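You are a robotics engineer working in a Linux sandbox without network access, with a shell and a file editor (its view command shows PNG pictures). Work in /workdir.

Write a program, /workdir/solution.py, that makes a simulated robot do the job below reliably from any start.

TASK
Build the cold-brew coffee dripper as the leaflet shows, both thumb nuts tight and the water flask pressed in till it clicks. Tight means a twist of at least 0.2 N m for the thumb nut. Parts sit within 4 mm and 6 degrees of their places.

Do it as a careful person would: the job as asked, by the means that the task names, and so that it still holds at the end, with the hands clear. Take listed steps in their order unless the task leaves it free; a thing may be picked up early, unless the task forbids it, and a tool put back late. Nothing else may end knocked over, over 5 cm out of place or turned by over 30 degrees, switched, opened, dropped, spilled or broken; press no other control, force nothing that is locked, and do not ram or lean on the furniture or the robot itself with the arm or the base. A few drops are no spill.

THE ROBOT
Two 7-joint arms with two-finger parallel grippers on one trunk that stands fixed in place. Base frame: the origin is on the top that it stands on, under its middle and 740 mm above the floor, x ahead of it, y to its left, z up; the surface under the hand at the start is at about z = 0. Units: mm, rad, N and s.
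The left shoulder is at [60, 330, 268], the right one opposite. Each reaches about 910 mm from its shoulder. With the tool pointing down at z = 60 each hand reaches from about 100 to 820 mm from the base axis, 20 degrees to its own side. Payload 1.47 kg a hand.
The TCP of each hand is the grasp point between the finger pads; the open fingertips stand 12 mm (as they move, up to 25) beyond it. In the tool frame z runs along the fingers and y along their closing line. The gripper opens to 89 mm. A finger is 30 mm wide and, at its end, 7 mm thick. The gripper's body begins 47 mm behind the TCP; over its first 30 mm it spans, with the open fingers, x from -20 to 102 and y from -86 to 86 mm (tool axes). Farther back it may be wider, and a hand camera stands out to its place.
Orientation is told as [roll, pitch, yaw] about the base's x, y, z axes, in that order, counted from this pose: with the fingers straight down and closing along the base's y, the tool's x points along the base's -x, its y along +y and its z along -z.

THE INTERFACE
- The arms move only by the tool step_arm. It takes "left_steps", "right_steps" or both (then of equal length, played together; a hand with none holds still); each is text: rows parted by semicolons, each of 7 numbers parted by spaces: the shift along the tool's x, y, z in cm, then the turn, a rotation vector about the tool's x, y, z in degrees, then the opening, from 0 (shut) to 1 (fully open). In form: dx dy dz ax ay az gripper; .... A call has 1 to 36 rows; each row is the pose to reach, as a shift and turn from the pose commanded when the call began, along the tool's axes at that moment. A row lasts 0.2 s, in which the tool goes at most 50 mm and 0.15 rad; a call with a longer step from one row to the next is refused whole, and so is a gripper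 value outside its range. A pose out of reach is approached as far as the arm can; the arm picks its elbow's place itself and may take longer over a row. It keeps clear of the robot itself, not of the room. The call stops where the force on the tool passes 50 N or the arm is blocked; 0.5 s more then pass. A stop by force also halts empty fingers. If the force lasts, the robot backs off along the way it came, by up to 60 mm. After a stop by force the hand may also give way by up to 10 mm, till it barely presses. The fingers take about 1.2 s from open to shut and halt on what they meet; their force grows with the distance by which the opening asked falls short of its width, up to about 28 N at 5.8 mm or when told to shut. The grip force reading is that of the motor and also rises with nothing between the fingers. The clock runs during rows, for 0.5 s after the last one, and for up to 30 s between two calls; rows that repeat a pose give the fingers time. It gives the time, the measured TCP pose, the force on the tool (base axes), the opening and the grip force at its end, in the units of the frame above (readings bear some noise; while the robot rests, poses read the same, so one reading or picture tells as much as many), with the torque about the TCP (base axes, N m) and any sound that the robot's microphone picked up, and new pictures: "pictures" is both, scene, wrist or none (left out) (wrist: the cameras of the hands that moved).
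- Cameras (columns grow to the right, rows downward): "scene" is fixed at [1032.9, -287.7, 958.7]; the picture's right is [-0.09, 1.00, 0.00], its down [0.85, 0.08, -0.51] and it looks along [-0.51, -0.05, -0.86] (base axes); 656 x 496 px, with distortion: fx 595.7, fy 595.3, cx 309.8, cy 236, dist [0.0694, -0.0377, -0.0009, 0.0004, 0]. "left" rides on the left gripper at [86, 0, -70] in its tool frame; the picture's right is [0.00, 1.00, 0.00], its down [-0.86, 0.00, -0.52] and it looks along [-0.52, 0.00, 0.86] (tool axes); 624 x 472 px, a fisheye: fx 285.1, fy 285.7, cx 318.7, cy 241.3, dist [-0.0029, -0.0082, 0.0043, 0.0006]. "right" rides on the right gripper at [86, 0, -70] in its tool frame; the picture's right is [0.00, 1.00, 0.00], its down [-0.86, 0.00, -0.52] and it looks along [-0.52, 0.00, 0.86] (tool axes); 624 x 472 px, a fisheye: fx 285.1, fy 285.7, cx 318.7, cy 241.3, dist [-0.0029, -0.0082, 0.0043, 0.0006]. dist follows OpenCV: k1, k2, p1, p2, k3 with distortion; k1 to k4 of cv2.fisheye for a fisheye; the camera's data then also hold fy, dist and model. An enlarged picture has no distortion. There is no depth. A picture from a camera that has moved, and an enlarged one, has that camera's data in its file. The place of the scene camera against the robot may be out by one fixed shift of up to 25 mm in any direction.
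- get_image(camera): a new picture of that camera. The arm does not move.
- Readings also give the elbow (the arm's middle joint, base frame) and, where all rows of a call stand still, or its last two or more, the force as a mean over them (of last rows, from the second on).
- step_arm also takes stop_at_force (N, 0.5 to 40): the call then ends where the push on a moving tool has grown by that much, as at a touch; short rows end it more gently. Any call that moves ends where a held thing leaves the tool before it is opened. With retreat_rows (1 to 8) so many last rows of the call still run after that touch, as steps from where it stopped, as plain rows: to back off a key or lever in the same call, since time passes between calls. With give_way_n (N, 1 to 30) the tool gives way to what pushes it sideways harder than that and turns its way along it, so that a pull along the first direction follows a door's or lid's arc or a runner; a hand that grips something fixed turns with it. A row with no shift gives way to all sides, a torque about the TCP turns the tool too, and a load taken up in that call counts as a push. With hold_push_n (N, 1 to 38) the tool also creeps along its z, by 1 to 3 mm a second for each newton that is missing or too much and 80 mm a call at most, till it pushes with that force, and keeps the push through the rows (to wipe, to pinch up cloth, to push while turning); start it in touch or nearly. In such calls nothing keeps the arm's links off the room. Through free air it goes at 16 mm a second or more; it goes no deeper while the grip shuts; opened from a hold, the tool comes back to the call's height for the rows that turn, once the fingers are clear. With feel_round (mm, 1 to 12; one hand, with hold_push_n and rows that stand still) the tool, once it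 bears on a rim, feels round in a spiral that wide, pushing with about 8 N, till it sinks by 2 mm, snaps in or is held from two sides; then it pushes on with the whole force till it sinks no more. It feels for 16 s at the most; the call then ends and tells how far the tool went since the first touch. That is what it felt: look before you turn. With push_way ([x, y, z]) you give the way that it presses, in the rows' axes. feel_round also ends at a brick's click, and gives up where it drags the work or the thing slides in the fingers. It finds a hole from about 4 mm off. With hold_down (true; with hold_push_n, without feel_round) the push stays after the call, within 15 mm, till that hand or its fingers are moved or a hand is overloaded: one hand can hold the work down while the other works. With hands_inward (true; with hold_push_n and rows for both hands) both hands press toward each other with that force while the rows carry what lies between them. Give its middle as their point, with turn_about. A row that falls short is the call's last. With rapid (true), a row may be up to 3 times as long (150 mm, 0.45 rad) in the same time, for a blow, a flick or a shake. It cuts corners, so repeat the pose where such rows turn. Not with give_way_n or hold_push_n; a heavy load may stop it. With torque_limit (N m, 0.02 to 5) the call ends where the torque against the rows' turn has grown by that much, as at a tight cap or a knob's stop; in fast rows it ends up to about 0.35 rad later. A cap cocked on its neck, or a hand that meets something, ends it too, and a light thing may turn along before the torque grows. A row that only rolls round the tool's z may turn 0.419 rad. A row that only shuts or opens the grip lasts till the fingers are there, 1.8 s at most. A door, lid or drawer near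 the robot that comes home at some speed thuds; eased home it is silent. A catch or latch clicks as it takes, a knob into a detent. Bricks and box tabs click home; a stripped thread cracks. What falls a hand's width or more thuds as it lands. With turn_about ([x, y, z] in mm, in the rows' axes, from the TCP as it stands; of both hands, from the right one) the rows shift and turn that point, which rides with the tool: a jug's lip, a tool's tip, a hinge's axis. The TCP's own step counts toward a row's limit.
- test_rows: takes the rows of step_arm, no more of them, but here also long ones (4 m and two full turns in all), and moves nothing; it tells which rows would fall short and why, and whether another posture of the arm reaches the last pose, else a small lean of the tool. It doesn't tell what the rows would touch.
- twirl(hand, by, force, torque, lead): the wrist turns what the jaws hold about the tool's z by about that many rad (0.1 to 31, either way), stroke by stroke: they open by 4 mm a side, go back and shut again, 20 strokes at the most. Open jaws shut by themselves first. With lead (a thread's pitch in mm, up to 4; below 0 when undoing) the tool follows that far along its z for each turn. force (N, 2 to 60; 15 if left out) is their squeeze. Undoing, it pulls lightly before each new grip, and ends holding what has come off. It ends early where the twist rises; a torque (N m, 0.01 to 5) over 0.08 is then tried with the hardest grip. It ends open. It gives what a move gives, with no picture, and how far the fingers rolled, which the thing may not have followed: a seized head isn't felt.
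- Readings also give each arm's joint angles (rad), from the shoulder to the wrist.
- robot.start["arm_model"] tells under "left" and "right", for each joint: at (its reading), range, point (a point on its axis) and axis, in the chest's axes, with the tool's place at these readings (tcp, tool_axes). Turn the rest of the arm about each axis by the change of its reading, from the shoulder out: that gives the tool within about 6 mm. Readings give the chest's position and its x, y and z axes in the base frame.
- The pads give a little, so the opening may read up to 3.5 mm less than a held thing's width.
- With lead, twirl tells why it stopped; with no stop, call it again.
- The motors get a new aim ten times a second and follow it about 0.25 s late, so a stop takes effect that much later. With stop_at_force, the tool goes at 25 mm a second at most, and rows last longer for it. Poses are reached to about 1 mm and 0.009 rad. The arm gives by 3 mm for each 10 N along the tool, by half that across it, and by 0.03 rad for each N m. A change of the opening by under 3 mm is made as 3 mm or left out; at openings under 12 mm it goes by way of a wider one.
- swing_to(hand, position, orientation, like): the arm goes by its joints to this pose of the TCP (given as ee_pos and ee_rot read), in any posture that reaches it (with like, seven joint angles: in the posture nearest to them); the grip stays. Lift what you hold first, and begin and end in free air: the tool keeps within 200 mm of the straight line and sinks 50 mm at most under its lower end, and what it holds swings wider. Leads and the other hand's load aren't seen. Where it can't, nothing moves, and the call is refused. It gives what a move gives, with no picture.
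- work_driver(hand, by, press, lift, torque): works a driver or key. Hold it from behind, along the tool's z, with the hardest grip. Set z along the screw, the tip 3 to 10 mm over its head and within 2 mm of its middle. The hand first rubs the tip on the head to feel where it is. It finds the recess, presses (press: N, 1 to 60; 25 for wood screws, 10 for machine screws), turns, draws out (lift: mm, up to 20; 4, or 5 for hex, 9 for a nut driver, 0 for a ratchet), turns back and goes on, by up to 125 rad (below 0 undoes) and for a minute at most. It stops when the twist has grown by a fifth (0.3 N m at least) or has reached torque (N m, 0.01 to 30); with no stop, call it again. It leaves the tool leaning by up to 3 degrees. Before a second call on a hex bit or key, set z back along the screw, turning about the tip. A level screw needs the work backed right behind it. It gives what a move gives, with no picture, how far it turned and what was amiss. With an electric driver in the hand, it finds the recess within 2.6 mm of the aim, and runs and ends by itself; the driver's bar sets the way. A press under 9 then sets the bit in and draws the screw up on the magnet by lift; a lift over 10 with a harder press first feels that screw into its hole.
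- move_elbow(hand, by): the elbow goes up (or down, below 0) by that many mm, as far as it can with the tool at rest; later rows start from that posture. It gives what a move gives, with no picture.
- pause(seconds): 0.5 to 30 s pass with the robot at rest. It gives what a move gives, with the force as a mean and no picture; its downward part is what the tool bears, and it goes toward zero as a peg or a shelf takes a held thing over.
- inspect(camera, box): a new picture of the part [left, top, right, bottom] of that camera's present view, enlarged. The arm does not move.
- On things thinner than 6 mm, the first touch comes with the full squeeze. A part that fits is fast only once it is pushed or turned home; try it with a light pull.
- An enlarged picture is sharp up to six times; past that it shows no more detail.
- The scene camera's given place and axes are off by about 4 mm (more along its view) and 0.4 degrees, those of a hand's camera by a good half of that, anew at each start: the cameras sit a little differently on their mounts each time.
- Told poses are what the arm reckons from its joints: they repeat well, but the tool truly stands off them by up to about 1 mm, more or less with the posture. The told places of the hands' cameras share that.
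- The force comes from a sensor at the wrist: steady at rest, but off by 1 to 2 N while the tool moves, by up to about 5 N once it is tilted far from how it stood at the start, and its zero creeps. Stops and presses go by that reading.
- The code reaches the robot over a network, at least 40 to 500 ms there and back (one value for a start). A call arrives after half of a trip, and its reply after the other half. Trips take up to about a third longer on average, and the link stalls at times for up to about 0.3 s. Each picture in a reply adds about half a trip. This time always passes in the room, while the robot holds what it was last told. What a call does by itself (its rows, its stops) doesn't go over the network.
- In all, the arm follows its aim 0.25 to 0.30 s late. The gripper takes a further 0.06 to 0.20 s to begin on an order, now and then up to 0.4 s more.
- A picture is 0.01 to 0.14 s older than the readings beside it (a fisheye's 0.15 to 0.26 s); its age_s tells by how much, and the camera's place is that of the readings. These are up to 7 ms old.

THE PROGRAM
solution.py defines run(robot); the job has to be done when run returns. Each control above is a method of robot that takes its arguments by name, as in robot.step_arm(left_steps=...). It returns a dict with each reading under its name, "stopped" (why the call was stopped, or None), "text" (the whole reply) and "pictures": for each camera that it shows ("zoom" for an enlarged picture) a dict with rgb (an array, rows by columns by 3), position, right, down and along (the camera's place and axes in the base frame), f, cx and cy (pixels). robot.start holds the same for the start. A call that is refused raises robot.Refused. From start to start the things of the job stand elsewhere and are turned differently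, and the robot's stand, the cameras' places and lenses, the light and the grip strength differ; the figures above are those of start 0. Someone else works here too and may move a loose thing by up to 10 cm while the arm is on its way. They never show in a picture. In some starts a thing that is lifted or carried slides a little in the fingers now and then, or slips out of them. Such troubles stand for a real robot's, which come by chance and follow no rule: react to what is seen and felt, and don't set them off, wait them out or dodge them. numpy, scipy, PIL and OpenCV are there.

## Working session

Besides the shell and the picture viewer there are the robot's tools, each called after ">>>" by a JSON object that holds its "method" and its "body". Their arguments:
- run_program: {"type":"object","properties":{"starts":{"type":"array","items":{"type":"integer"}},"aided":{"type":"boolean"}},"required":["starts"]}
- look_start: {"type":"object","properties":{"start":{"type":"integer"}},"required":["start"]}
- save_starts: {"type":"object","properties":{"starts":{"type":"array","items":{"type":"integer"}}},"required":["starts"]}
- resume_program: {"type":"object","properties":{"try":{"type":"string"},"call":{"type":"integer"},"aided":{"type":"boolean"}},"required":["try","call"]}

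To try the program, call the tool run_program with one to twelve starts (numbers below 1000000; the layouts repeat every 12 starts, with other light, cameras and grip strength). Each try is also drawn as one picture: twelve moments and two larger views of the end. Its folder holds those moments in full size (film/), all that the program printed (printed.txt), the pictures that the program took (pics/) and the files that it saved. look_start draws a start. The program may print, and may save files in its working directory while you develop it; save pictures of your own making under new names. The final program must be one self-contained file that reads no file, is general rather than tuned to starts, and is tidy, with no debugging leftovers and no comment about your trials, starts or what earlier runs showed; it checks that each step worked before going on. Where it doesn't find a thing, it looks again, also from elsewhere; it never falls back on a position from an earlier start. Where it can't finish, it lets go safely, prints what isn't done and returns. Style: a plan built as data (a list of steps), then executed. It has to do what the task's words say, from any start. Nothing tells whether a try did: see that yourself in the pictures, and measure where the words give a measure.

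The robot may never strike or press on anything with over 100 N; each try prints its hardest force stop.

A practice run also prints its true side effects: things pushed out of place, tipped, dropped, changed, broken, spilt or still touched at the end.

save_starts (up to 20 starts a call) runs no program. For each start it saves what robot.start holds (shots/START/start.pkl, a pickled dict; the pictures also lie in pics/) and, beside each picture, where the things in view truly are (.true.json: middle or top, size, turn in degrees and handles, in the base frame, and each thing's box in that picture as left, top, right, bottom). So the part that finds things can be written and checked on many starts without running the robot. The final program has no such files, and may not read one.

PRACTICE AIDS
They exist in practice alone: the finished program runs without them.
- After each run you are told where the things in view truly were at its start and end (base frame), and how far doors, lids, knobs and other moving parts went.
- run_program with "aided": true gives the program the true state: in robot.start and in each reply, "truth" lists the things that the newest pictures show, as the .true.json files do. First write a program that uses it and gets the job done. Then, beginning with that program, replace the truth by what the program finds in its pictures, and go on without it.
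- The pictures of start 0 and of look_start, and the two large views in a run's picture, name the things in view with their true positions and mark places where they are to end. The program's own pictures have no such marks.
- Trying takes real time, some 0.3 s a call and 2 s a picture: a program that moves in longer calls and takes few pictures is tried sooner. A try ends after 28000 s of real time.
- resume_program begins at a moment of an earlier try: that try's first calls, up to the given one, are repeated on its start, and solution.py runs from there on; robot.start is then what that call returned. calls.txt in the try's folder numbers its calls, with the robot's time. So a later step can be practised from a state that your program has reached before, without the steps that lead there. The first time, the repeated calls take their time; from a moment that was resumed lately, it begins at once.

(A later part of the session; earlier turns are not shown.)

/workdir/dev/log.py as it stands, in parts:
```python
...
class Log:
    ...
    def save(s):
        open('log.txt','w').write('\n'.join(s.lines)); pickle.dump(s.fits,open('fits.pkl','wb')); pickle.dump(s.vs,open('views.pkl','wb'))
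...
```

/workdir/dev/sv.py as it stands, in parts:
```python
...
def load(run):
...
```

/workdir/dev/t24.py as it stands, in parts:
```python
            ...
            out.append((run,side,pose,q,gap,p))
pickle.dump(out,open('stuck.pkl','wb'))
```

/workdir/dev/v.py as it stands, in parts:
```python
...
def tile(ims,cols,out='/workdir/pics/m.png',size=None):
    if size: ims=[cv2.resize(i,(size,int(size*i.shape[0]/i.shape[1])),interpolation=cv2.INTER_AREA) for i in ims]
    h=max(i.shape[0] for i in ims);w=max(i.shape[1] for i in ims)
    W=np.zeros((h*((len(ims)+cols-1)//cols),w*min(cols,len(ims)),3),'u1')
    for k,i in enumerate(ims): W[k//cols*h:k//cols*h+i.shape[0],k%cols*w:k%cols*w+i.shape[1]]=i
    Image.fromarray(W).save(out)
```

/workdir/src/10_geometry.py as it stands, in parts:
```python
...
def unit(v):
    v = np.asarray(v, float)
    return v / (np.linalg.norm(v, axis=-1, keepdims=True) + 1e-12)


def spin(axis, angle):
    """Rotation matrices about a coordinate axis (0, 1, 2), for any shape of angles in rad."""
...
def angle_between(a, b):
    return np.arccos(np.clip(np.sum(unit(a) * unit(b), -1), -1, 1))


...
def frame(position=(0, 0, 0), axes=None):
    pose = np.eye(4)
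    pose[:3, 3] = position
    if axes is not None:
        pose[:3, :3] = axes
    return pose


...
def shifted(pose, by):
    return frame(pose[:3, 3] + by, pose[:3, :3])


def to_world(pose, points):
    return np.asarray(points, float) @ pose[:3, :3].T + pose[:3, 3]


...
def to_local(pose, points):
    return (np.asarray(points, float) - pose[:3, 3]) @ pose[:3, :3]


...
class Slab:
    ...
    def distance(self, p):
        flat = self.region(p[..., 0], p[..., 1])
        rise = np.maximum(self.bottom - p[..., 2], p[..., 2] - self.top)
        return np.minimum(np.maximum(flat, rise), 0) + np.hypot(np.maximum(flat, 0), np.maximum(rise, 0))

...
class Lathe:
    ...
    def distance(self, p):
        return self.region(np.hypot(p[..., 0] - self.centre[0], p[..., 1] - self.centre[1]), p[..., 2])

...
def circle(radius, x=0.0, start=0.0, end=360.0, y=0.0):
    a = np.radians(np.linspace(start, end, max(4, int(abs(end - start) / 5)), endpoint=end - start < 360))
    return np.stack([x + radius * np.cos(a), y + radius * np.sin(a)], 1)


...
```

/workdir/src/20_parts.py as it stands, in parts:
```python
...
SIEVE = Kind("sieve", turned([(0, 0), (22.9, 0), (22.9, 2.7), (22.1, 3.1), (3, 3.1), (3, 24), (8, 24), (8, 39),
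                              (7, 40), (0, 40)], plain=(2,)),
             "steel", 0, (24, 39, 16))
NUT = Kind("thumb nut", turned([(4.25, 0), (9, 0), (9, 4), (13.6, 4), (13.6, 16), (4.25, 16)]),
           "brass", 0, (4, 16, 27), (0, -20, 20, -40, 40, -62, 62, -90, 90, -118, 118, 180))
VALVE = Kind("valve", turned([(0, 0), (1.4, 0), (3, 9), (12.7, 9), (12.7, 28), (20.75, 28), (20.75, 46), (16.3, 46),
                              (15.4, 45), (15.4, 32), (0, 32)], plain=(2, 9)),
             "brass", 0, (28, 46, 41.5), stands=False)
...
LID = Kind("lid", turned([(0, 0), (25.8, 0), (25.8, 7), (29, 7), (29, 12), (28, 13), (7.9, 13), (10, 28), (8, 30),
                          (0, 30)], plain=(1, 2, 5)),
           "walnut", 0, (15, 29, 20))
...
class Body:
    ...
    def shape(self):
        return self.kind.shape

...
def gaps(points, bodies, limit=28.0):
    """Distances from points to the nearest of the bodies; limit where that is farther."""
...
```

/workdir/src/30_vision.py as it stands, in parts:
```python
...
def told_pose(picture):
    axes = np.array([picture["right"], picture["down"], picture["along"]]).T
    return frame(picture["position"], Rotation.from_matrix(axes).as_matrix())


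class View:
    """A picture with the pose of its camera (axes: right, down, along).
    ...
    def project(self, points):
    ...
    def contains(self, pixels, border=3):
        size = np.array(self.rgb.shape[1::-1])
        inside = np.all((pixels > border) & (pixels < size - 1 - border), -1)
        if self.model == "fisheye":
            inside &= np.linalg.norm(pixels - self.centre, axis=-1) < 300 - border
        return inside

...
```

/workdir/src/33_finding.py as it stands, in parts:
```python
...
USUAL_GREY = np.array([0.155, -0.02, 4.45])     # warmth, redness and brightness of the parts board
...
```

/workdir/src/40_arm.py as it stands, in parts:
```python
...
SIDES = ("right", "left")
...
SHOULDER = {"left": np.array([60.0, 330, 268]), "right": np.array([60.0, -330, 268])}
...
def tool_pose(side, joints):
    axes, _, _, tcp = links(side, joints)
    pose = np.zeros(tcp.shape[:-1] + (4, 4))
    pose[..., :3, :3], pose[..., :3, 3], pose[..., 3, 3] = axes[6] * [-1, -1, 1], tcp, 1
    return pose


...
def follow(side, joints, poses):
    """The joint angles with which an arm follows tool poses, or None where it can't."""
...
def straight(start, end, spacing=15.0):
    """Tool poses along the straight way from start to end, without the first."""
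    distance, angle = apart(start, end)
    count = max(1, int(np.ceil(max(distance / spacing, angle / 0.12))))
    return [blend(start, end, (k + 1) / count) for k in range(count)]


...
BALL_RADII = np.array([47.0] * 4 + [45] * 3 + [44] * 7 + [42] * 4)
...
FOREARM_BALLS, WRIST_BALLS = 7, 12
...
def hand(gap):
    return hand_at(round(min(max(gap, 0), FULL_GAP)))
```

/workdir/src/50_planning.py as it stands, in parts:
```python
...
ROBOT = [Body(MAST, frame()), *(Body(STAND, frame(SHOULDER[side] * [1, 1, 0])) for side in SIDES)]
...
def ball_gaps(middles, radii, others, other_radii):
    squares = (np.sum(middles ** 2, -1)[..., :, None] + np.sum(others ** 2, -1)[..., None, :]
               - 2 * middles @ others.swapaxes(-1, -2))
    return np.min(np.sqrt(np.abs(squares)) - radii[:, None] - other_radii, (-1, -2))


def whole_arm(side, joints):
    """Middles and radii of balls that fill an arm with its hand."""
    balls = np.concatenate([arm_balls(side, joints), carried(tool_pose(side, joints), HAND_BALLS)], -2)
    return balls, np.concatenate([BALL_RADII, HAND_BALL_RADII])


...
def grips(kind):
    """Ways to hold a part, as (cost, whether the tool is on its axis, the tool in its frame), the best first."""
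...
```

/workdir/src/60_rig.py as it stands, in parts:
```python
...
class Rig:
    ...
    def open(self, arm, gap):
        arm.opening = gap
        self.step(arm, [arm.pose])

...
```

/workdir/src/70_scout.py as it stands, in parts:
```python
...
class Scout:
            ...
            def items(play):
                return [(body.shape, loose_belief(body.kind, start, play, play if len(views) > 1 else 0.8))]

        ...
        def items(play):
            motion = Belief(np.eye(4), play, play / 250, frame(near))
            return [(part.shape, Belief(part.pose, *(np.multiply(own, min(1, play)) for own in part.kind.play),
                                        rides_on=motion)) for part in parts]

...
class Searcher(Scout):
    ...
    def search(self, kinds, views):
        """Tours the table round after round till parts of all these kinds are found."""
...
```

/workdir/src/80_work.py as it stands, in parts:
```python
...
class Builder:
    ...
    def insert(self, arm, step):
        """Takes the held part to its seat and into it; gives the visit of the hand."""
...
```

```bash
cd /workdir/dev; cat > t25.py <<'E'
from fv import *
import re
D=L('/workdir/runs/025_start41/probe.pkl')
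print(collections.Counter(re.sub(r'[\d.]+','#',d['text'].split('(')[-1])[:60] for d in D))
rows=[]
for d in D:
    m=re.search(r"\(row (\d+): (.*?); short by ([\d.]+) mm and ([\d.]+)",d['text'])
    if not m or int(m[1])<6 or 'body' not in m[2]: continue
    i=int(m[1])-1; P=d['poses']; pose=shifted(P[i],-unit(P[i][:3,3]-P[i-1][:3,3])*float(m[3]))
    q=follow('right',d['q'],straight(d['start'],P[3])+straight(P[3],pose))
    H=hand(d['gap']); pts=to_world(pose,H.points)
    out=[]
    for B in ROBOT[:1]+ROBOT[1:2]:
        g=B.shape.distance(to_local(B.pose,pts))-H.radii; out.append((g.min(),H.points[g.argmin()],pts[g.argmin()]))
    k=int(out[1][0]<out[0][0]); g,p,w=out[k]
    if q is not None:
        balls,radii=whole_arm('right',q[-1]); n=len(BALL_RADII)
        a=(gaps(balls[FOREARM_BALLS:n],ROBOT,200)-radii[FOREARM_BALLS:n]).min(); u=ball_gaps(balls[WRIST_BALLS:],radii[WRIST_BALLS:],balls[:FOREARM_BALLS],radii[:FOREARM_BALLS])
    else: a=u=np.nan
    rows.append((k,round(float(d['gap'])),g,*p,*to_local(ROBOT[k].pose,w),a,u,float(m[3])))
R=np.array(rows); np.set_printoptions(precision=0,threshold=99999)
pickle.dump(R,open('keep.pkl','wb'))
for k in (0,1):
    S=R[R[:,0]==k]; print('mast' if k==0 else 'stand',len(S),np.percentile(S[:,2],[0,5,25,50,75,95,100]))
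    S=S[np.argsort(S[:,2])]; print(S[::max(1,len(S)//30),1:])
E
python3 t25.py
```

```text
Counter({"row #: the arm would meet the robot's body; short by # mm an": 299, '# is at the shoulder); short by # mm and # rad; no clear pos': 90, 'every row is in reach': 25, 'row #: the arm would meet the other arm; short by # mm and #': 3, '# is at the shoulder); short by # mm and # rad; another post': 3})
mast 61 [-22. -22. -19. -15.  -8.  55. 124.]
[[  89.  -22.    9.   74.  -62.   -3.    0.  220.   -3.   85.    6.]
 [  89.  -22.   -7.   88.  -62.  -11.   -0.  204.   -4.   83.    9.]
 [  40.  -22.  -13.   23. -150.   -3.    0.  271.  -52.  114.    6.]
 [  89.  -21.  -18.   49.  -98.   -1.    1.  193.   nan   nan    6.]
 [  40.  -21.    0.   57.  -78.   -3.    1.  184.   nan   nan    5.]
 [  40.  -20.  -38.   23. -150.    1.    2.  185.  -40.  111.    9.]
 [  89.  -20.  -58.   18.  -91.    1.   -2.  157.   -7.   83.    8.]
 [  89.  -19.  -58.  -18. -104.    5.    0.  226.    9.  154.   10.]
 [  40.  -19.  -36.   18.  -78.   31.  -13.  115.    9.  175.    6.]
 [  40.  -19.   -9.   38.  -15.   54.   -3.  115.   nan   nan    5.]
 [  40.  -18.  -25.   18. -104.   57.  -10.  114.   nan   nan    9.]
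 [  89.  -18.    9.   63.  -39.   67.    2.  114.   72.  111.    9.]
 [  40.  -17.    0.   58.  -37.    7.   -2.  155.   nan   nan    7.]
 [  89.  -16.    0.   46. -150.   50.  -14.  118.   nan   nan    8.]
 [  40.  -16.  -23.  -39.  -46.   71.   -7.  115.   47.  106.    7.]
 [  40.  -15.  -15.   27.   24.   16.  -29.   59.   66.  106.    7.]
 [  89.  -15.   10.   58.    1.   21.  -12.  115.   nan   nan    7.]
 [  89.  -14.  -47.   18. -117.    8.    8.  212.   -9.   92.    6.]
 [  89.  -14.  -47.   18.  -91.   64.   -8.  120.   30.   22.    5.]
 [  89.  -14.   15.   52.   12.    6.    3.  145.   82.  105.    8.]
 [  89.  -13.  -16.   58.   -4.   23.  -15.  116.   79.  105.   10.]
 [  40.  -10.  -15.   27.   24.   28.  -18.   69.   73.  106.    7.]
 [  89.   -8.  -15.   44.   12.   25.  -23.   72.   83.  170.    8.]
 [  89.   -7.   75.   18.  -62.   62.    1.  127.   nan   nan    5.]
 [  40.   -4.  -32.   48. -111.   56.  -26.  130.   nan   nan    7.]
 [  60.   21.  -58.  -18. -117.  105.  -42.  137.  -34.   70.    8.]
 [  89.   27.  -15.   52.   12.   32.  -43.  163.   nan   nan    9.]
 [  60.   38.  -15.   37.   21.   59.  -68.   38.   46.   68.    7.]
 [  89.   42.  -15.  -52.   12.  116.  -58.  119.   nan   nan    8.]
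 [  40.   77.   16.   33.   13.  127.  -70.   49.   nan   nan    6.]
 [  40.  124.   15.  -27.   24.  198.  -76.   81.   nan   nan    4.]]
stand 188 [-6. 11. 14. 18. 25. 72. 95.]
[[  40.   -6.  104.   18.  -62.   37.  -49.    2.   49.  128.    6.]
 [  89.   10.  -58.   18. -117.   11.   59.  273.   nan   nan    7.]
 [  40.   11.    7.   70.  -48.   56.  -25.  184.   64.   78.    8.]
 [  60.   12.    9.   75.  -54.    9.   61.  219.   30.  -10.    8.]
 [  40.   13.  -58.   18.  -78.   32.   54.  177.   54.   68.    6.]
 [  89.   14.    0.   88.  -62.   21.   66.  100.   nan   nan    8.]
 [  89.   14.   -7.   88.  -62.   65.   24.  207.   33.   44.    9.]
 [  89.   14.  -58.   -6.  -78.   24.  -65.  198.   nan   nan    7.]
 [  60.   14.  -58.   18. -117.    9.   69.  232.   nan   nan    4.]
 [  40.   14.   89.   18.  -87.   56.  -42.  200.   nan   nan    9.]
 [  60.   14.    0.   75.  -54.   58.   40.  177.   39.   49.   10.]
 [  60.   15.  -58.    6.  -78.  -21.   68.  152.   18.    2.    5.]
 [  89.   15.  -58.  -18.  -78.  -10.  -71.  247.   69.   67.    4.]
 [  89.   15.  -38.   46. -150.   28.  -67.  280.   nan   nan   10.]
 [  40.   16.  -58.   18.  -78.   67.  -30.  196.   nan   nan    7.]
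 [  89.   17.   -9.   86.  -62.   63.   41.  109.   nan   nan    8.]
 [  89.   18.  112.   18. -100.   11.   76.  153.   23.   -9.    6.]
 [  89.   18.  -15.   52.    8.   55.   43.  146.   72.   64.    8.]
 [  89.   19.  -15.   52.   12.   67.   23.  123.  104.  102.   10.]
 [  89.   19.   15.   52.   12.   38.  -62.  110.   75.   83.    8.]
 [  40.   21.  -15.   27.   24.   77.   27.   26.   nan   nan    4.]
 [  89.   22.   15.   52.   12.   43.   63.   66.   32.   84.    7.]
 [  40.   23.   -7.   70.  -48.   72.   43.  103.   96.  110.    5.]
 [  89.   24.  -15.   52.   12.   67.   43.   91.   84.  122.    8.]
 [  89.   25.  -15.   44.   12.   64.   52.   74.   34.   63.    8.]
 [  89.   27.  -15.   52.   12.   77.   34.   53.   52.  116.    4.]
 [  89.   28.  -15.  -44.   12.   77.  -35.   47.   41.   80.    7.]
 [  40.   39.  -32.   48. -111.   98.   28.  122.   nan   nan    7.]
 [  60.   54.  -38.  -46. -150.  102.   60.  139.   nan   nan    4.]
 [  89.   61.    9.   86.  -62.  124.   23.   93.   nan   nan    8.]
 [  89.   76.  112.  -18. -100.  133.  -47.  165.   nan   nan    5.]
 [  89.   84.   38.   46. -150.   93.  118.  180.   nan   nan    8.]]
```

```bash
cd /workdir/dev; cat > t26.py <<'E'
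from fv import *
import re
D=L('/workdir/runs/025_start41/probe.pkl'); C=np.array([60,-330,0.])
S=[]
for d in D:
    m=re.search(r"\(row (\d+): (.*?); short by ([\d.]+) mm and ([\d.]+)",d['text'])
    if not m or int(m[1])<6 or 'body' not in m[2]: continue
    i=int(m[1])-1; P=d['poses']; pose=shifted(P[i],-unit(P[i][:3,3]-P[i-1][:3,3])*float(m[3]))
    if np.hypot(*(pose[:2,3]-C[:2]))<np.hypot(*pose[:2,3]): S.append((pose,d['gap'],0))
for run,side,pose,q,gap,p in L('stuck.pkl'): S.append((frame(p,pose[:3,:3]),gap,1))
im=np.full((1000,700,3),255,'u1')
for r in range(0,140,10): cv2.line(im,(r*5,0),(r*5,1000),(220,220,220)); cv2.putText(im,str(r),(r*5,995),0,.4,(0,0,0))
for z in range(0,330,25): cv2.line(im,(0,980-z*3),(700,980-z*3),(220,220,220)); cv2.putText(im,str(z),(0,980-z*3),0,.4,(0,0,0))
for pose,gap,real in S:
    H=hand(gap); w=to_world(pose,H.points)-C; r=np.hypot(w[:,0],w[:,1])-H.radii*0
    g=r-np.interp(w[:,2],[0,60,130],[18,18,0]); k=g.argmin(); p=H.points[k]
    col=(255,0,0) if k<len(H.fine) else (0,160,0) if p[0]>60 else (0,0,255) if p[0]<-40 else (200,120,0)
    cv2.circle(im,(int(r[k]*5),int(980-w[k,2]*3)),7 if real else 3,col,1 if real else -1)
Image.fromarray(im).save('../pics/m.png')
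E
python3 t26.py
```

```text
(no output)
```

View /workdir/pics/m.png

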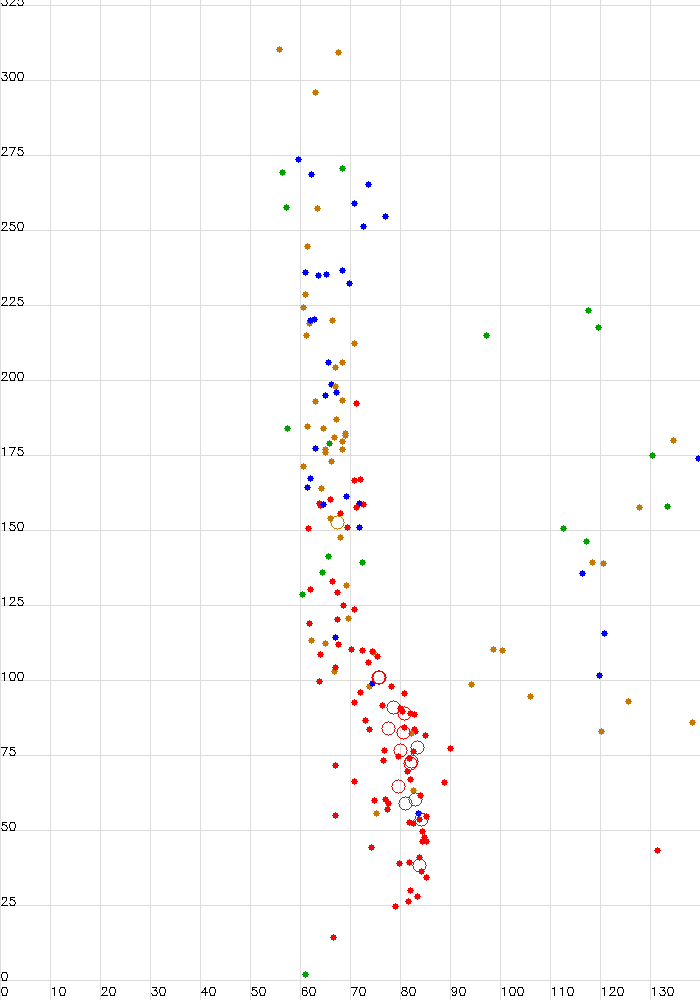

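```bash
cd /workdir/dev; cat > t27.py <<'E'
from fv import *
import re
def keep(side,q,gap):
    w=to_world(tool_pose(side,q),hand(gap).points)
    return min((np.hypot(*(w[:,:2]-SHOULDER[s][:2]).T)-np.interp(w[:,2],[90,118,320,360],[85,71,71,0])).min() for s in SIDES)
seen=set()
for f in sorted(glob.glob('/workdir/runs/02[12]*/log.txt')):
    gap=89
    for l in open(f):
        m=re.search(r'\] g([\d.]+)',l)
        if m: gap=float(m[1]); side='left' if re.search(r'\d (\w+) l ',l) else 'right'
        if l.startswith('REFUSED'):
            a,b=[np.array(x.split(),float) for x in re.findall(r'\[(.*?)\]',l)]
            if b.tobytes() in seen: continue
            seen.add(b.tobytes())
            P=np.linspace(a,b,12); n=len(BALL_RADII); balls,radii=whole_arm(side,P)
            fa=(gaps(balls[:,FOREARM_BALLS:n],ROBOT[1:],200)-radii[FOREARM_BALLS:n]).min(1); u=ball_gaps(balls[:,WRIST_BALLS:],radii[WRIST_BALLS:],balls[:,:FOREARM_BALLS],radii[:FOREARM_BALLS])
            w=ball_gaps(balls[:,n:],radii[n:],balls[:,FOREARM_BALLS:WRIST_BALLS],radii[FOREARM_BALLS:WRIST_BALLS])
            k=np.array([keep(side,q,gap) for q in P])
            print(f[14:25],side[0],l[17:45],b,tool_pose(side,b)[:3,3].round(),'keep',k[[0,-1]].round(),k.min().round(),'fore',fa[-1].round(),fa.min().round(),'upper',u[-1].round(),u.min().round(),'wr',w[-1].round(),w.min().round())
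E
python3 t27.py
```

```text
021_start42 r it found no way there; nothi [-0.67 -0.56  0.01  2.64 -2.77 -1.24  1.09] [ 209. -327.  230.] keep [10. -1.] -1.0 fore 64.0 63.0 upper 7.0 5.0 wr 84.0 84.0
022_start34 r it found no way there; nothi [ 1.91 -1.04 -0.62  2.44  1.22  0.06 -1.52] [292.  46. 549.] keep [278. 290.] 278.0 fore 156.0 156.0 upper 214.0 207.0 wr 159.0 148.0
022_start41 r it found no way there; nothi [-0.23  0.57 -2.23  2.27 -0.49  1.46  1.13] [-257. -436.  338.] keep [  2. 264.] -12.0 fore 156.0 85.0 upper 214.0 139.0 wr 131.0 131.0
022_start41 r it found no way there; nothi [ 0.76 -0.85 -0.99  2.9   2.59 -0.8   2.54] [ 196. -347.   92.] keep [118. -13.] -13.0 fore 35.0 35.0 upper 117.0 117.0 wr 122.0 108.0
```

```bash
cd /workdir/dev; python3 - <<'E'
from fv import *
import json
seen={}
for f in glob.glob('/workdir/shots/*/pics/*.true.json'):
    for t in json.load(open(f))['things']:
        if not any(k in t['name'] for k in ('post','shelf','carafe','glass','sieve','valve','lid','nut','flask','plinth','board')): seen.setdefault(t['name'],set()).add((tuple(t['centre']),tuple(t['size']),tuple(t.get('foot_top_z',())),t.get('yaw')))
for k,v in seen.items(): print(k,sorted(v))
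E
ls /workdir/runs/022_start41/pics | head -30; ls /workdir/runs/022_start41/film
```

```text
dripper leaflet [((343.0, -680.0, 133.0), (420.0, 193.0, 265.0), (0.0, 265.0), 135.0), ((348.0, -666.0, 133.0), (420.0, 193.0, 265.0), (0.0, 265.0), 140.0), ((349.0, -678.0, 133.0), (420.0, 193.0, 265.0), (0.0, 265.0), 147.0), ((354.0, -698.0, 133.0), (420.0, 193.0, 265.0), (0.0, 265.0), 121.0), ((355.0, -697.0, 133.0), (420.0, 193.0, 265.0), (0.0, 265.0), 121.0), ((368.0, -650.0, 133.0), (420.0, 193.0, 265.0), (0.0, 265.0), 144.0), ((376.0, -657.0, 133.0), (420.0, 193.0, 265.0), (0.0, 265.0), 135.0), ((377.0, -683.0, 133.0), (420.0, 193.0, 265.0), (0.0, 265.0), 137.0), ((388.0, -686.0, 133.0), (420.0, 193.0, 265.0), (0.0, 265.0), 137.0), ((392.0, -665.0, 133.0), (420.0, 193.0, 265.0), (0.0, 265.0), 136.0), ((392.0, -665.0, 133.0), (420.0, 193.0, 265.0), (0.0, 265.0), 137.0), ((402.0, -713.0, 133.0), (420.0, 193.0, 265.0), (0.0, 265.0), 140.0), ((404.0, -712.0, 133.0), (420.0, 193.0, 265.0), (0.0, 265.0), 123.0), ((440.0, -704.0, 133.0), (420.0, 193.0, 265.0), (0.0, 265.0), 137.0)]
000_left.json
000_left.png
000_right.json
000_right.png
000_scene.json
000_scene.png
006_scene.json
006_scene.png
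010_right.json
010_right.png
013_right.json
013_right.png
017_right.json
017_right.png
021_zoom.json
021_zoom.png
024_zoom.json
024_zoom.png
029_zoom.json
029_zoom.png
033_zoom.json
033_zoom.png
036_zoom.json
036_zoom.png
040_right.json
040_right.png
043_right.json
043_right.png
047_right.json
047_right.png
00_0s.png
01_22s.png
02_49s.png
03_89s.png
04_121s.png
05_159s.png
06_226s.png
07_293s.png
08_374s.png
09_522s.png
10_657s.png
11_815s.png
```

View /workdir/shots/5/pics/000_scene.png

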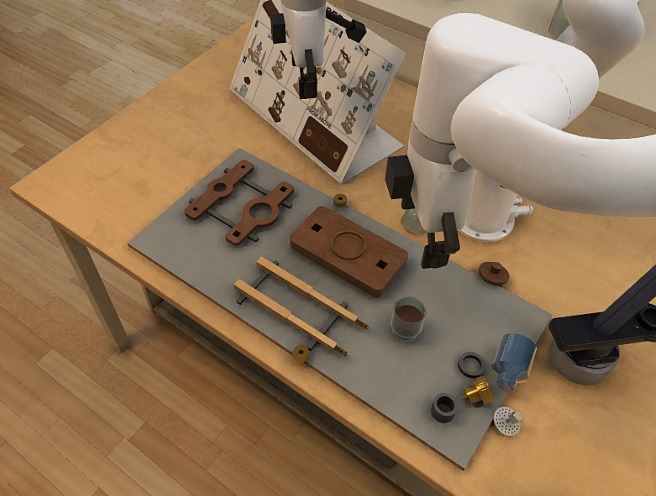

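```bash
cd /workdir/dev; cat > t28.py <<'E'
from fv import *
import json
def load(p):
    j=json.load(open(p+'.json')); j['rgb']=np.array(Image.open(p+'.png'))[...,:3]; return j
R='/workdir/runs/022_start41/pics/'
names=[f[:-4] for f in sorted(glob.glob(R+'*_right.png'))]
board=frame((396,-226,0),spin(2,np.radians(135)))
best=[]
for n in names:
    j=load(n); v=View(j,told_pose(j),[],USUAL_GREY)
    pts=to_world(board,[(u,600,160) for u in range(-600,601,50)]); best.append((v.contains(v.project(pts),0).sum(),n))
ims=[]
for _,n in sorted(best)[::-1][:5]+[(0,R+'006_scene')]:
    j=load(n); v=View(j,told_pose(j),[],USUAL_GREY); im=j['rgb'].copy()
    for vv,z,c in ((560,160,(255,0,0)),(560,0,(0,0,255))):
        pts=to_world(board,[(u,vv,z) for u in range(-900,901,30)]); px=v.project(pts)
        for u in px[v.contains(px,0)]: cv2.circle(im,tuple(int(a) for a in u),2,c,-1)
    ims.append(im)
tile(ims,3,size=560)
E
python3 t28.py
```

```text
(no output)
```

View /workdir/pics/m.png

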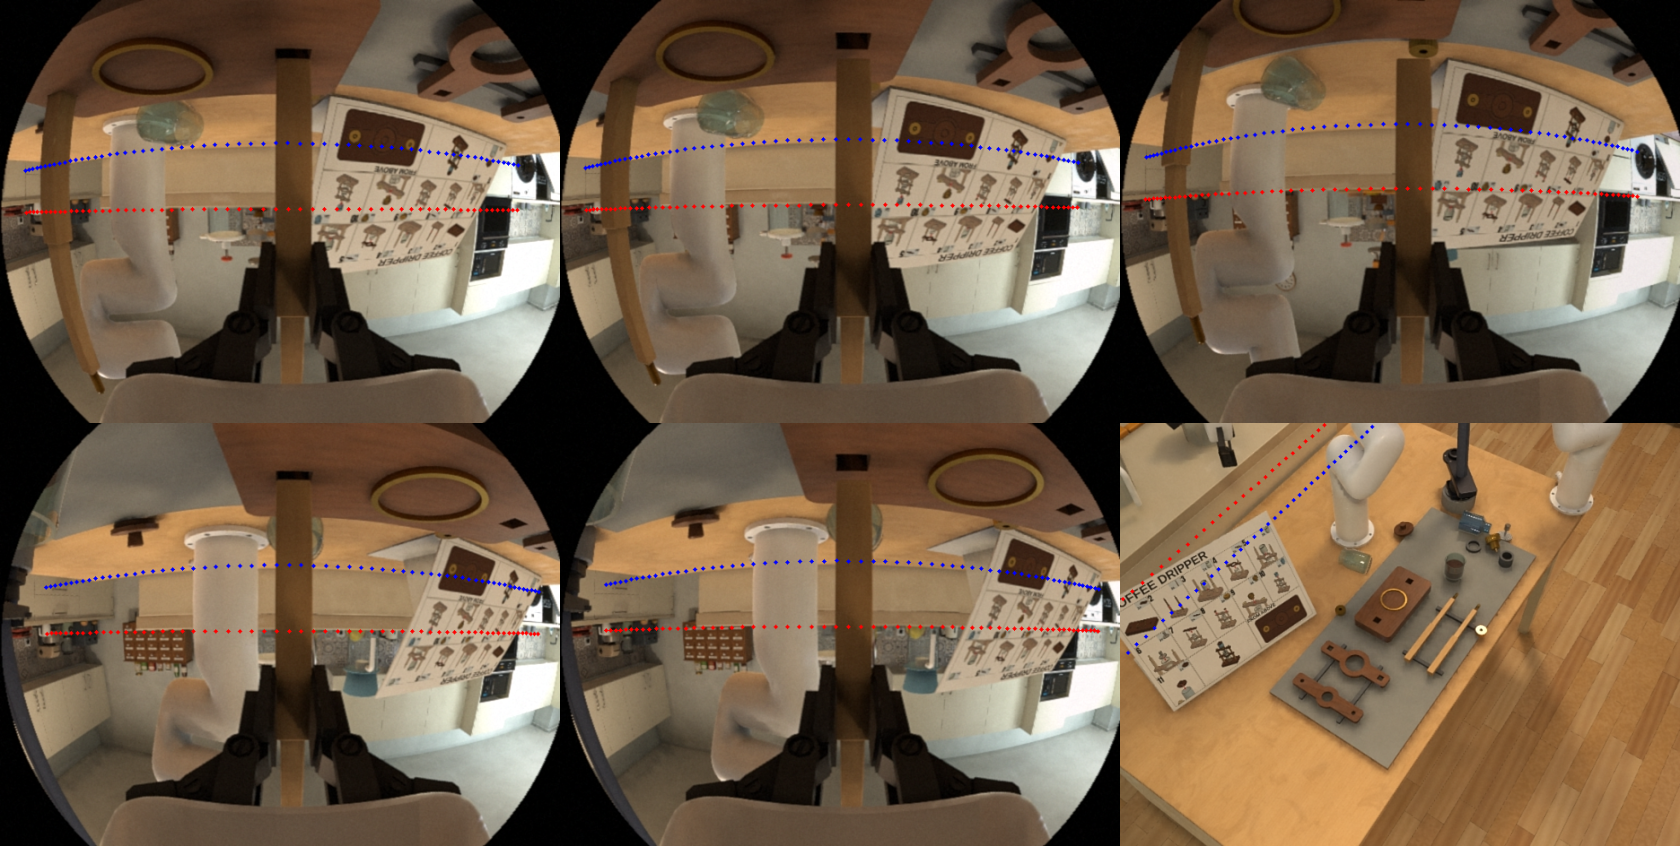

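```bash
cd /workdir; ./lg 022_start34 'swing_to' 200 | sed -n '/===== set in the lid/,$p' | head -50; python3 - <<'E'
import os; os.chdir('dev')
import sys; sys.path.insert(0,'.')
from v import *
for k in (LID,NUT,SIEVE,VALVE):
  print(k.name)
  for c,a,t in grips(k)[:9]:
    H=hand(k.grip[2]); p=to_world(t,H.fine); 
    print(round(c,2),a,t[:3,3].round(1),np.degrees(angle_between(t[:3,2],-Z)).round(),'lowest',p[:,2].min().round(1),'gap open',k.shape.distance(to_world(t,hand(k.grip[2]+9).fine)).min().round(1), k.shape.distance(to_world(t,hand(k.grip[2]+26).fine)).min().round(1))
E
```

```text
===== set in the lid
   [530] t1554 step_arm r {1} -> [354.0, -269.2, 422.8] F[-0.6, 0.3, -0.2] g45.5  
   [531] t1556 swing_to r {} -> [250.8, -122.2, 287.5] F[-0.9, 0.6, -0.5] g45.5  
   [532] t1558 swing_to r {} -> [173.5, -222.6, 101.0] F[-0.2, 0.3, -0.1] g45.5  
  fit#145 track lid | 0.92 p1.2 [-1.4 -1.3  0.1] [-1.3  1.1 -0.1]
   [535] t1563 step_arm r {3, 'saf': 6} -> [169.1, -232.8, 78.6] F[-0.5, 0.7, 0.0] g45.5  
  fit#146 track lid | 0.88 p1.2 [ 0.  -0.   0.1] [-0.  0.  0.]
   [538] t1568 step_arm r {9, 'saf': 6} -> [163.7, -246.6, 50.2] F[-0.7, 0.2, 1.0] g45.5 row 9 TOUCH 
SETBACK the right hand was held up 
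===== set in the lid
   [539] t1571 step_arm r {4, 'saf': 20} -> [167.6, -237.5, 89.2] F[-0.7, 0.4, 0.0] g45.5  
   [540] t1586 swing_to r {} -> [160.5, -215.5, 99.3] F[-0.6, 0.6, -0.2] g45.5  
  fit#147 track lid | 0.91 p1.2 [-0.4 -0.2  0.3] [-0.2  0.1 -0. ]
   [543] t1590 step_arm r {3, 'saf': 6} -> [160.1, -228.1, 77.3] F[-0.2, 0.8, -0.2] g45.5  
  fit#148 track lid | 0.88 p1.2 [-0.1  0.2 -0.2] [-0.  0.  0.]
   [546] t1595 step_arm r {9, 'saf': 6} -> [159.3, -245.4, 49.7] F[-0.6, -0.3, 1.3] g45.5 row 9 TOUCH 
SETBACK the right hand was held up 
===== set in the lid
   [547] t1598 step_arm r {4, 'saf': 20} -> [159.9, -235.1, 88.6] F[-0.5, 0.5, -0.2] g45.5  
   [548] t1613 swing_to r {} -> [146.2, -213.1, 96.7] F[-0.5, 0.5, -0.1] g45.5  
  fit#149 track lid | 0.92 p1.2 [-0.3 -0.2  0.2] [-0. -0. -0.]
   [551] t1617 step_arm r {3, 'saf': 6} -> [150.1, -226.1, 75.4] F[-0.7, 0.7, 0.0] g45.5  
  fit#150 track lid | 0.88 p1.2 [ 0.3  0.1 -0.3] [-0. -0. -0.]
   [554] t1622 step_arm r {9, 'saf': 6} -> [155.9, -244.1, 49.0] F[-1.0, -0.3, 0.9] g45.5 row 9 TOUCH 
SETBACK the right hand was held up 
===== set in the lid
   [555] t1625 step_arm r {4, 'saf': 20} -> [152.4, -233.1, 87.5] F[-0.5, 0.7, 0.1] g45.5  
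NOWAY ([ 1.32, -0.55, -0.01,  3.  , -0.32,  1.23,  0.04]) ([-0.23, -0.34, -0.12,  2.9 ,  0.33,  1.27, -0.13])
SETBACK the right arm finds no way 
===== set in the lid
   [556] t1657 swing_to r {} -> [132.8, -214.3, 92.8] F[-0.6, 0.8, -0.1] g45.5  
  fit#151 track lid | 0.91 p1.2 [ 0.  -0.3  0. ] [0. 0. 0.]
   [559] t1662 step_arm r {3, 'saf': 6} -> [140.1, -227.8, 73.1] F[-0.3, 0.7, -0.1] g45.5  
  fit#152 track lid | 0.85 p1.2 [0.1 0.1 0.1] [-0.1 -0.  -0. ]
   [562] t1667 step_arm r {9, 'saf': 6} -> [152.5, -244.7, 48.2] F[-1.5, 0.5, 0.6] g45.5 row 9 TOUCH 
SETBACK the right hand was held up 
===== set in the lid
   [563] t1670 step_arm r {4, 'saf': 20} -> [138.1, -223.4, 79.9] F[-0.9, 0.8, 0.0] g45.5  
NOWAY ([ 2.15, -0.56, -0.66,  2.97, -0.64,  1.37,  0.34]) ([ 2.43, -0.72, -1.16,  2.79,  2.43, -1.1 , -2.22])
SETBACK the right arm finds no way 
===== set in the lid
   [564] t1702 swing_to r {} -> [321.5, -45.5, 189.0] F[-0.6, 0.5, 0.0] g45.5  
   [565] t1704 swing_to r {} -> [331.2, 72.8, 270.7] F[-0.4, 0.3, -0.4] g45.5  
   [566] t1707 swing_to r {} -> [217.5, -128.3, 129.6] F[-0.8, 0.7, -0.5] g45.5  
   [567] t1709 swing_to r {} -> [178.8, -237.1, 155.5] F[-0.5, 0.9, -0.2] g45.5  
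  fit#153 track lid | 0.91 p1.2 [ 0.4 -0.5  0.1] [0.1 0.1 0.1]
   [570] t1715 step_arm r {8, 'saf': 6} -> [168.5, -248.6, 82.9] F[-0.4, 0.3, -0.2] g45.5  
  fit#154 track lid | 0.90 p1.2 [-0.1  0.5 -0.2] [-0.1  0.  -0. ]
   [573] t1720 step_arm r {9, 'saf': 6} -> [162.7, -252.8, 49.2] F[-1.3, 0.4, 4.6] g45.5  
   [574] t1722 step_arm r {1} -> [162.8, -252.8, 51.2] F[-2.0, 0.1, 11.3] g19.6  
lid
0.05 True [ 0.  0. 41.] 0.0 lowest 16.0 gap open 3.3 4.8
0.05 True [ 0.   0.  39.6] 0.0 lowest 14.6 gap open 1.9 3.4
0.05 True [ 0.   0.  38.3] 0.0 lowest 13.3 gap open 0.5 2.1
0.06 True [ 0.   0.  36.9] 0.0 lowest 11.9 gap open -0.9 0.7
0.06 True [ 0.   0.  35.5] 0.0 lowest 10.5 gap open -2.3 -0.7
0.07 True [ 0.   0.  34.1] 0.0 lowest 9.1 gap open -3.7 -2.1
0.07 True [ 0.   0.  32.7] 0.0 lowest 7.7 gap open -5.1 -3.5
0.08 True [ 0.   0.  31.3] 0.0 lowest 6.3 gap open -6.5 -3.0
0.08 True [ 0.   0.  29.8] 0.0 lowest 4.9 gap open -5.1 -2.8
thumb nut
0.04 True [ 0.   0.  30.5] 0.0 lowest 5.7 gap open 4.4 12.8
0.04 True [ 0.   0.  29.5] 0.0 lowest 4.6 gap open 4.4 12.8
0.04 True [ 0.   0.  28.3] 0.0 lowest 3.5 gap open 4.4 12.8
0.05 True [ 0.   0.  27.2] 0.0 lowest 2.3 gap open 4.4 12.8
0.05 True [ 0.  0. 26.] 0.0 lowest 1.2 gap open 4.4 12.8
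0.05 True [ 0.   0.  24.9] 0.0 lowest 0.0 gap open 4.4 12.8
0.06 True [ 0.   0.  23.7] 0.0 lowest -1.1 gap open 4.4 12.8
0.06 True [ 0.   0.  22.6] 0.0 lowest -2.3 gap open 4.4 12.8
0.06 True [ 0.   0.  21.4] 0.0 lowest -3.4 gap open 4.4 12.8
sieve
0.05 True [ 0.   0.  50.7] 0.0 lowest 25.7 gap open 4.5 12.1
0.05 True [ 0.   0.  49.3] 0.0 lowest 24.3 gap open 4.5 11.2
0.06 True [ 0.   0.  47.7] 0.0 lowest 22.8 gap open 4.5 13.0
0.06 True [ 0.   0.  46.2] 0.0 lowest 21.2 gap open 4.5 12.6
0.07 True [ 0.   0.  44.7] 0.0 lowest 19.7 gap open 4.5 11.5
0.07 True [ 0.   0.  43.1] 0.0 lowest 18.1 gap open 4.5 13.0
0.07 True [ 0.   0.  41.6] 0.0 lowest 16.6 gap open 4.5 12.3
0.08 True [ 0.   0.  40.1] 0.0 lowest 15.1 gap open 4.5 11.2
0.08 True [ 0.   0.  38.5] 0.0 lowest 13.5 gap open 4.5 10.2
valve
0.06 True [ 0.   0.  53.4] 0.0 lowest 29.7 gap open 4.3 13.2
0.06 True [ 0.   0.  51.6] 0.0 lowest 27.9 gap open 4.3 13.2
0.07 True [ 0.   0.  49.6] 0.0 lowest 25.9 gap open 4.3 13.2
0.08 True [ 0.   0.  47.7] 0.0 lowest 24.0 gap open 4.3 13.2
0.08 True [ 0.   0.  45.7] 0.0 lowest 22.1 gap open 4.3 13.2
0.09 True [ 0.   0.  43.6] 0.0 lowest 19.9 gap open 4.3 13.2
0.09 True [ 0.   0.  41.7] 0.0 lowest 18.0 gap open 4.3 13.2
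0.1 True [ 0.   0.  39.7] 0.0 lowest 16.1 gap open 4.3 13.2
0.11 True [ 0.   0.  36.6] 0.0 lowest 12.9 gap open 4.3 13.2
```

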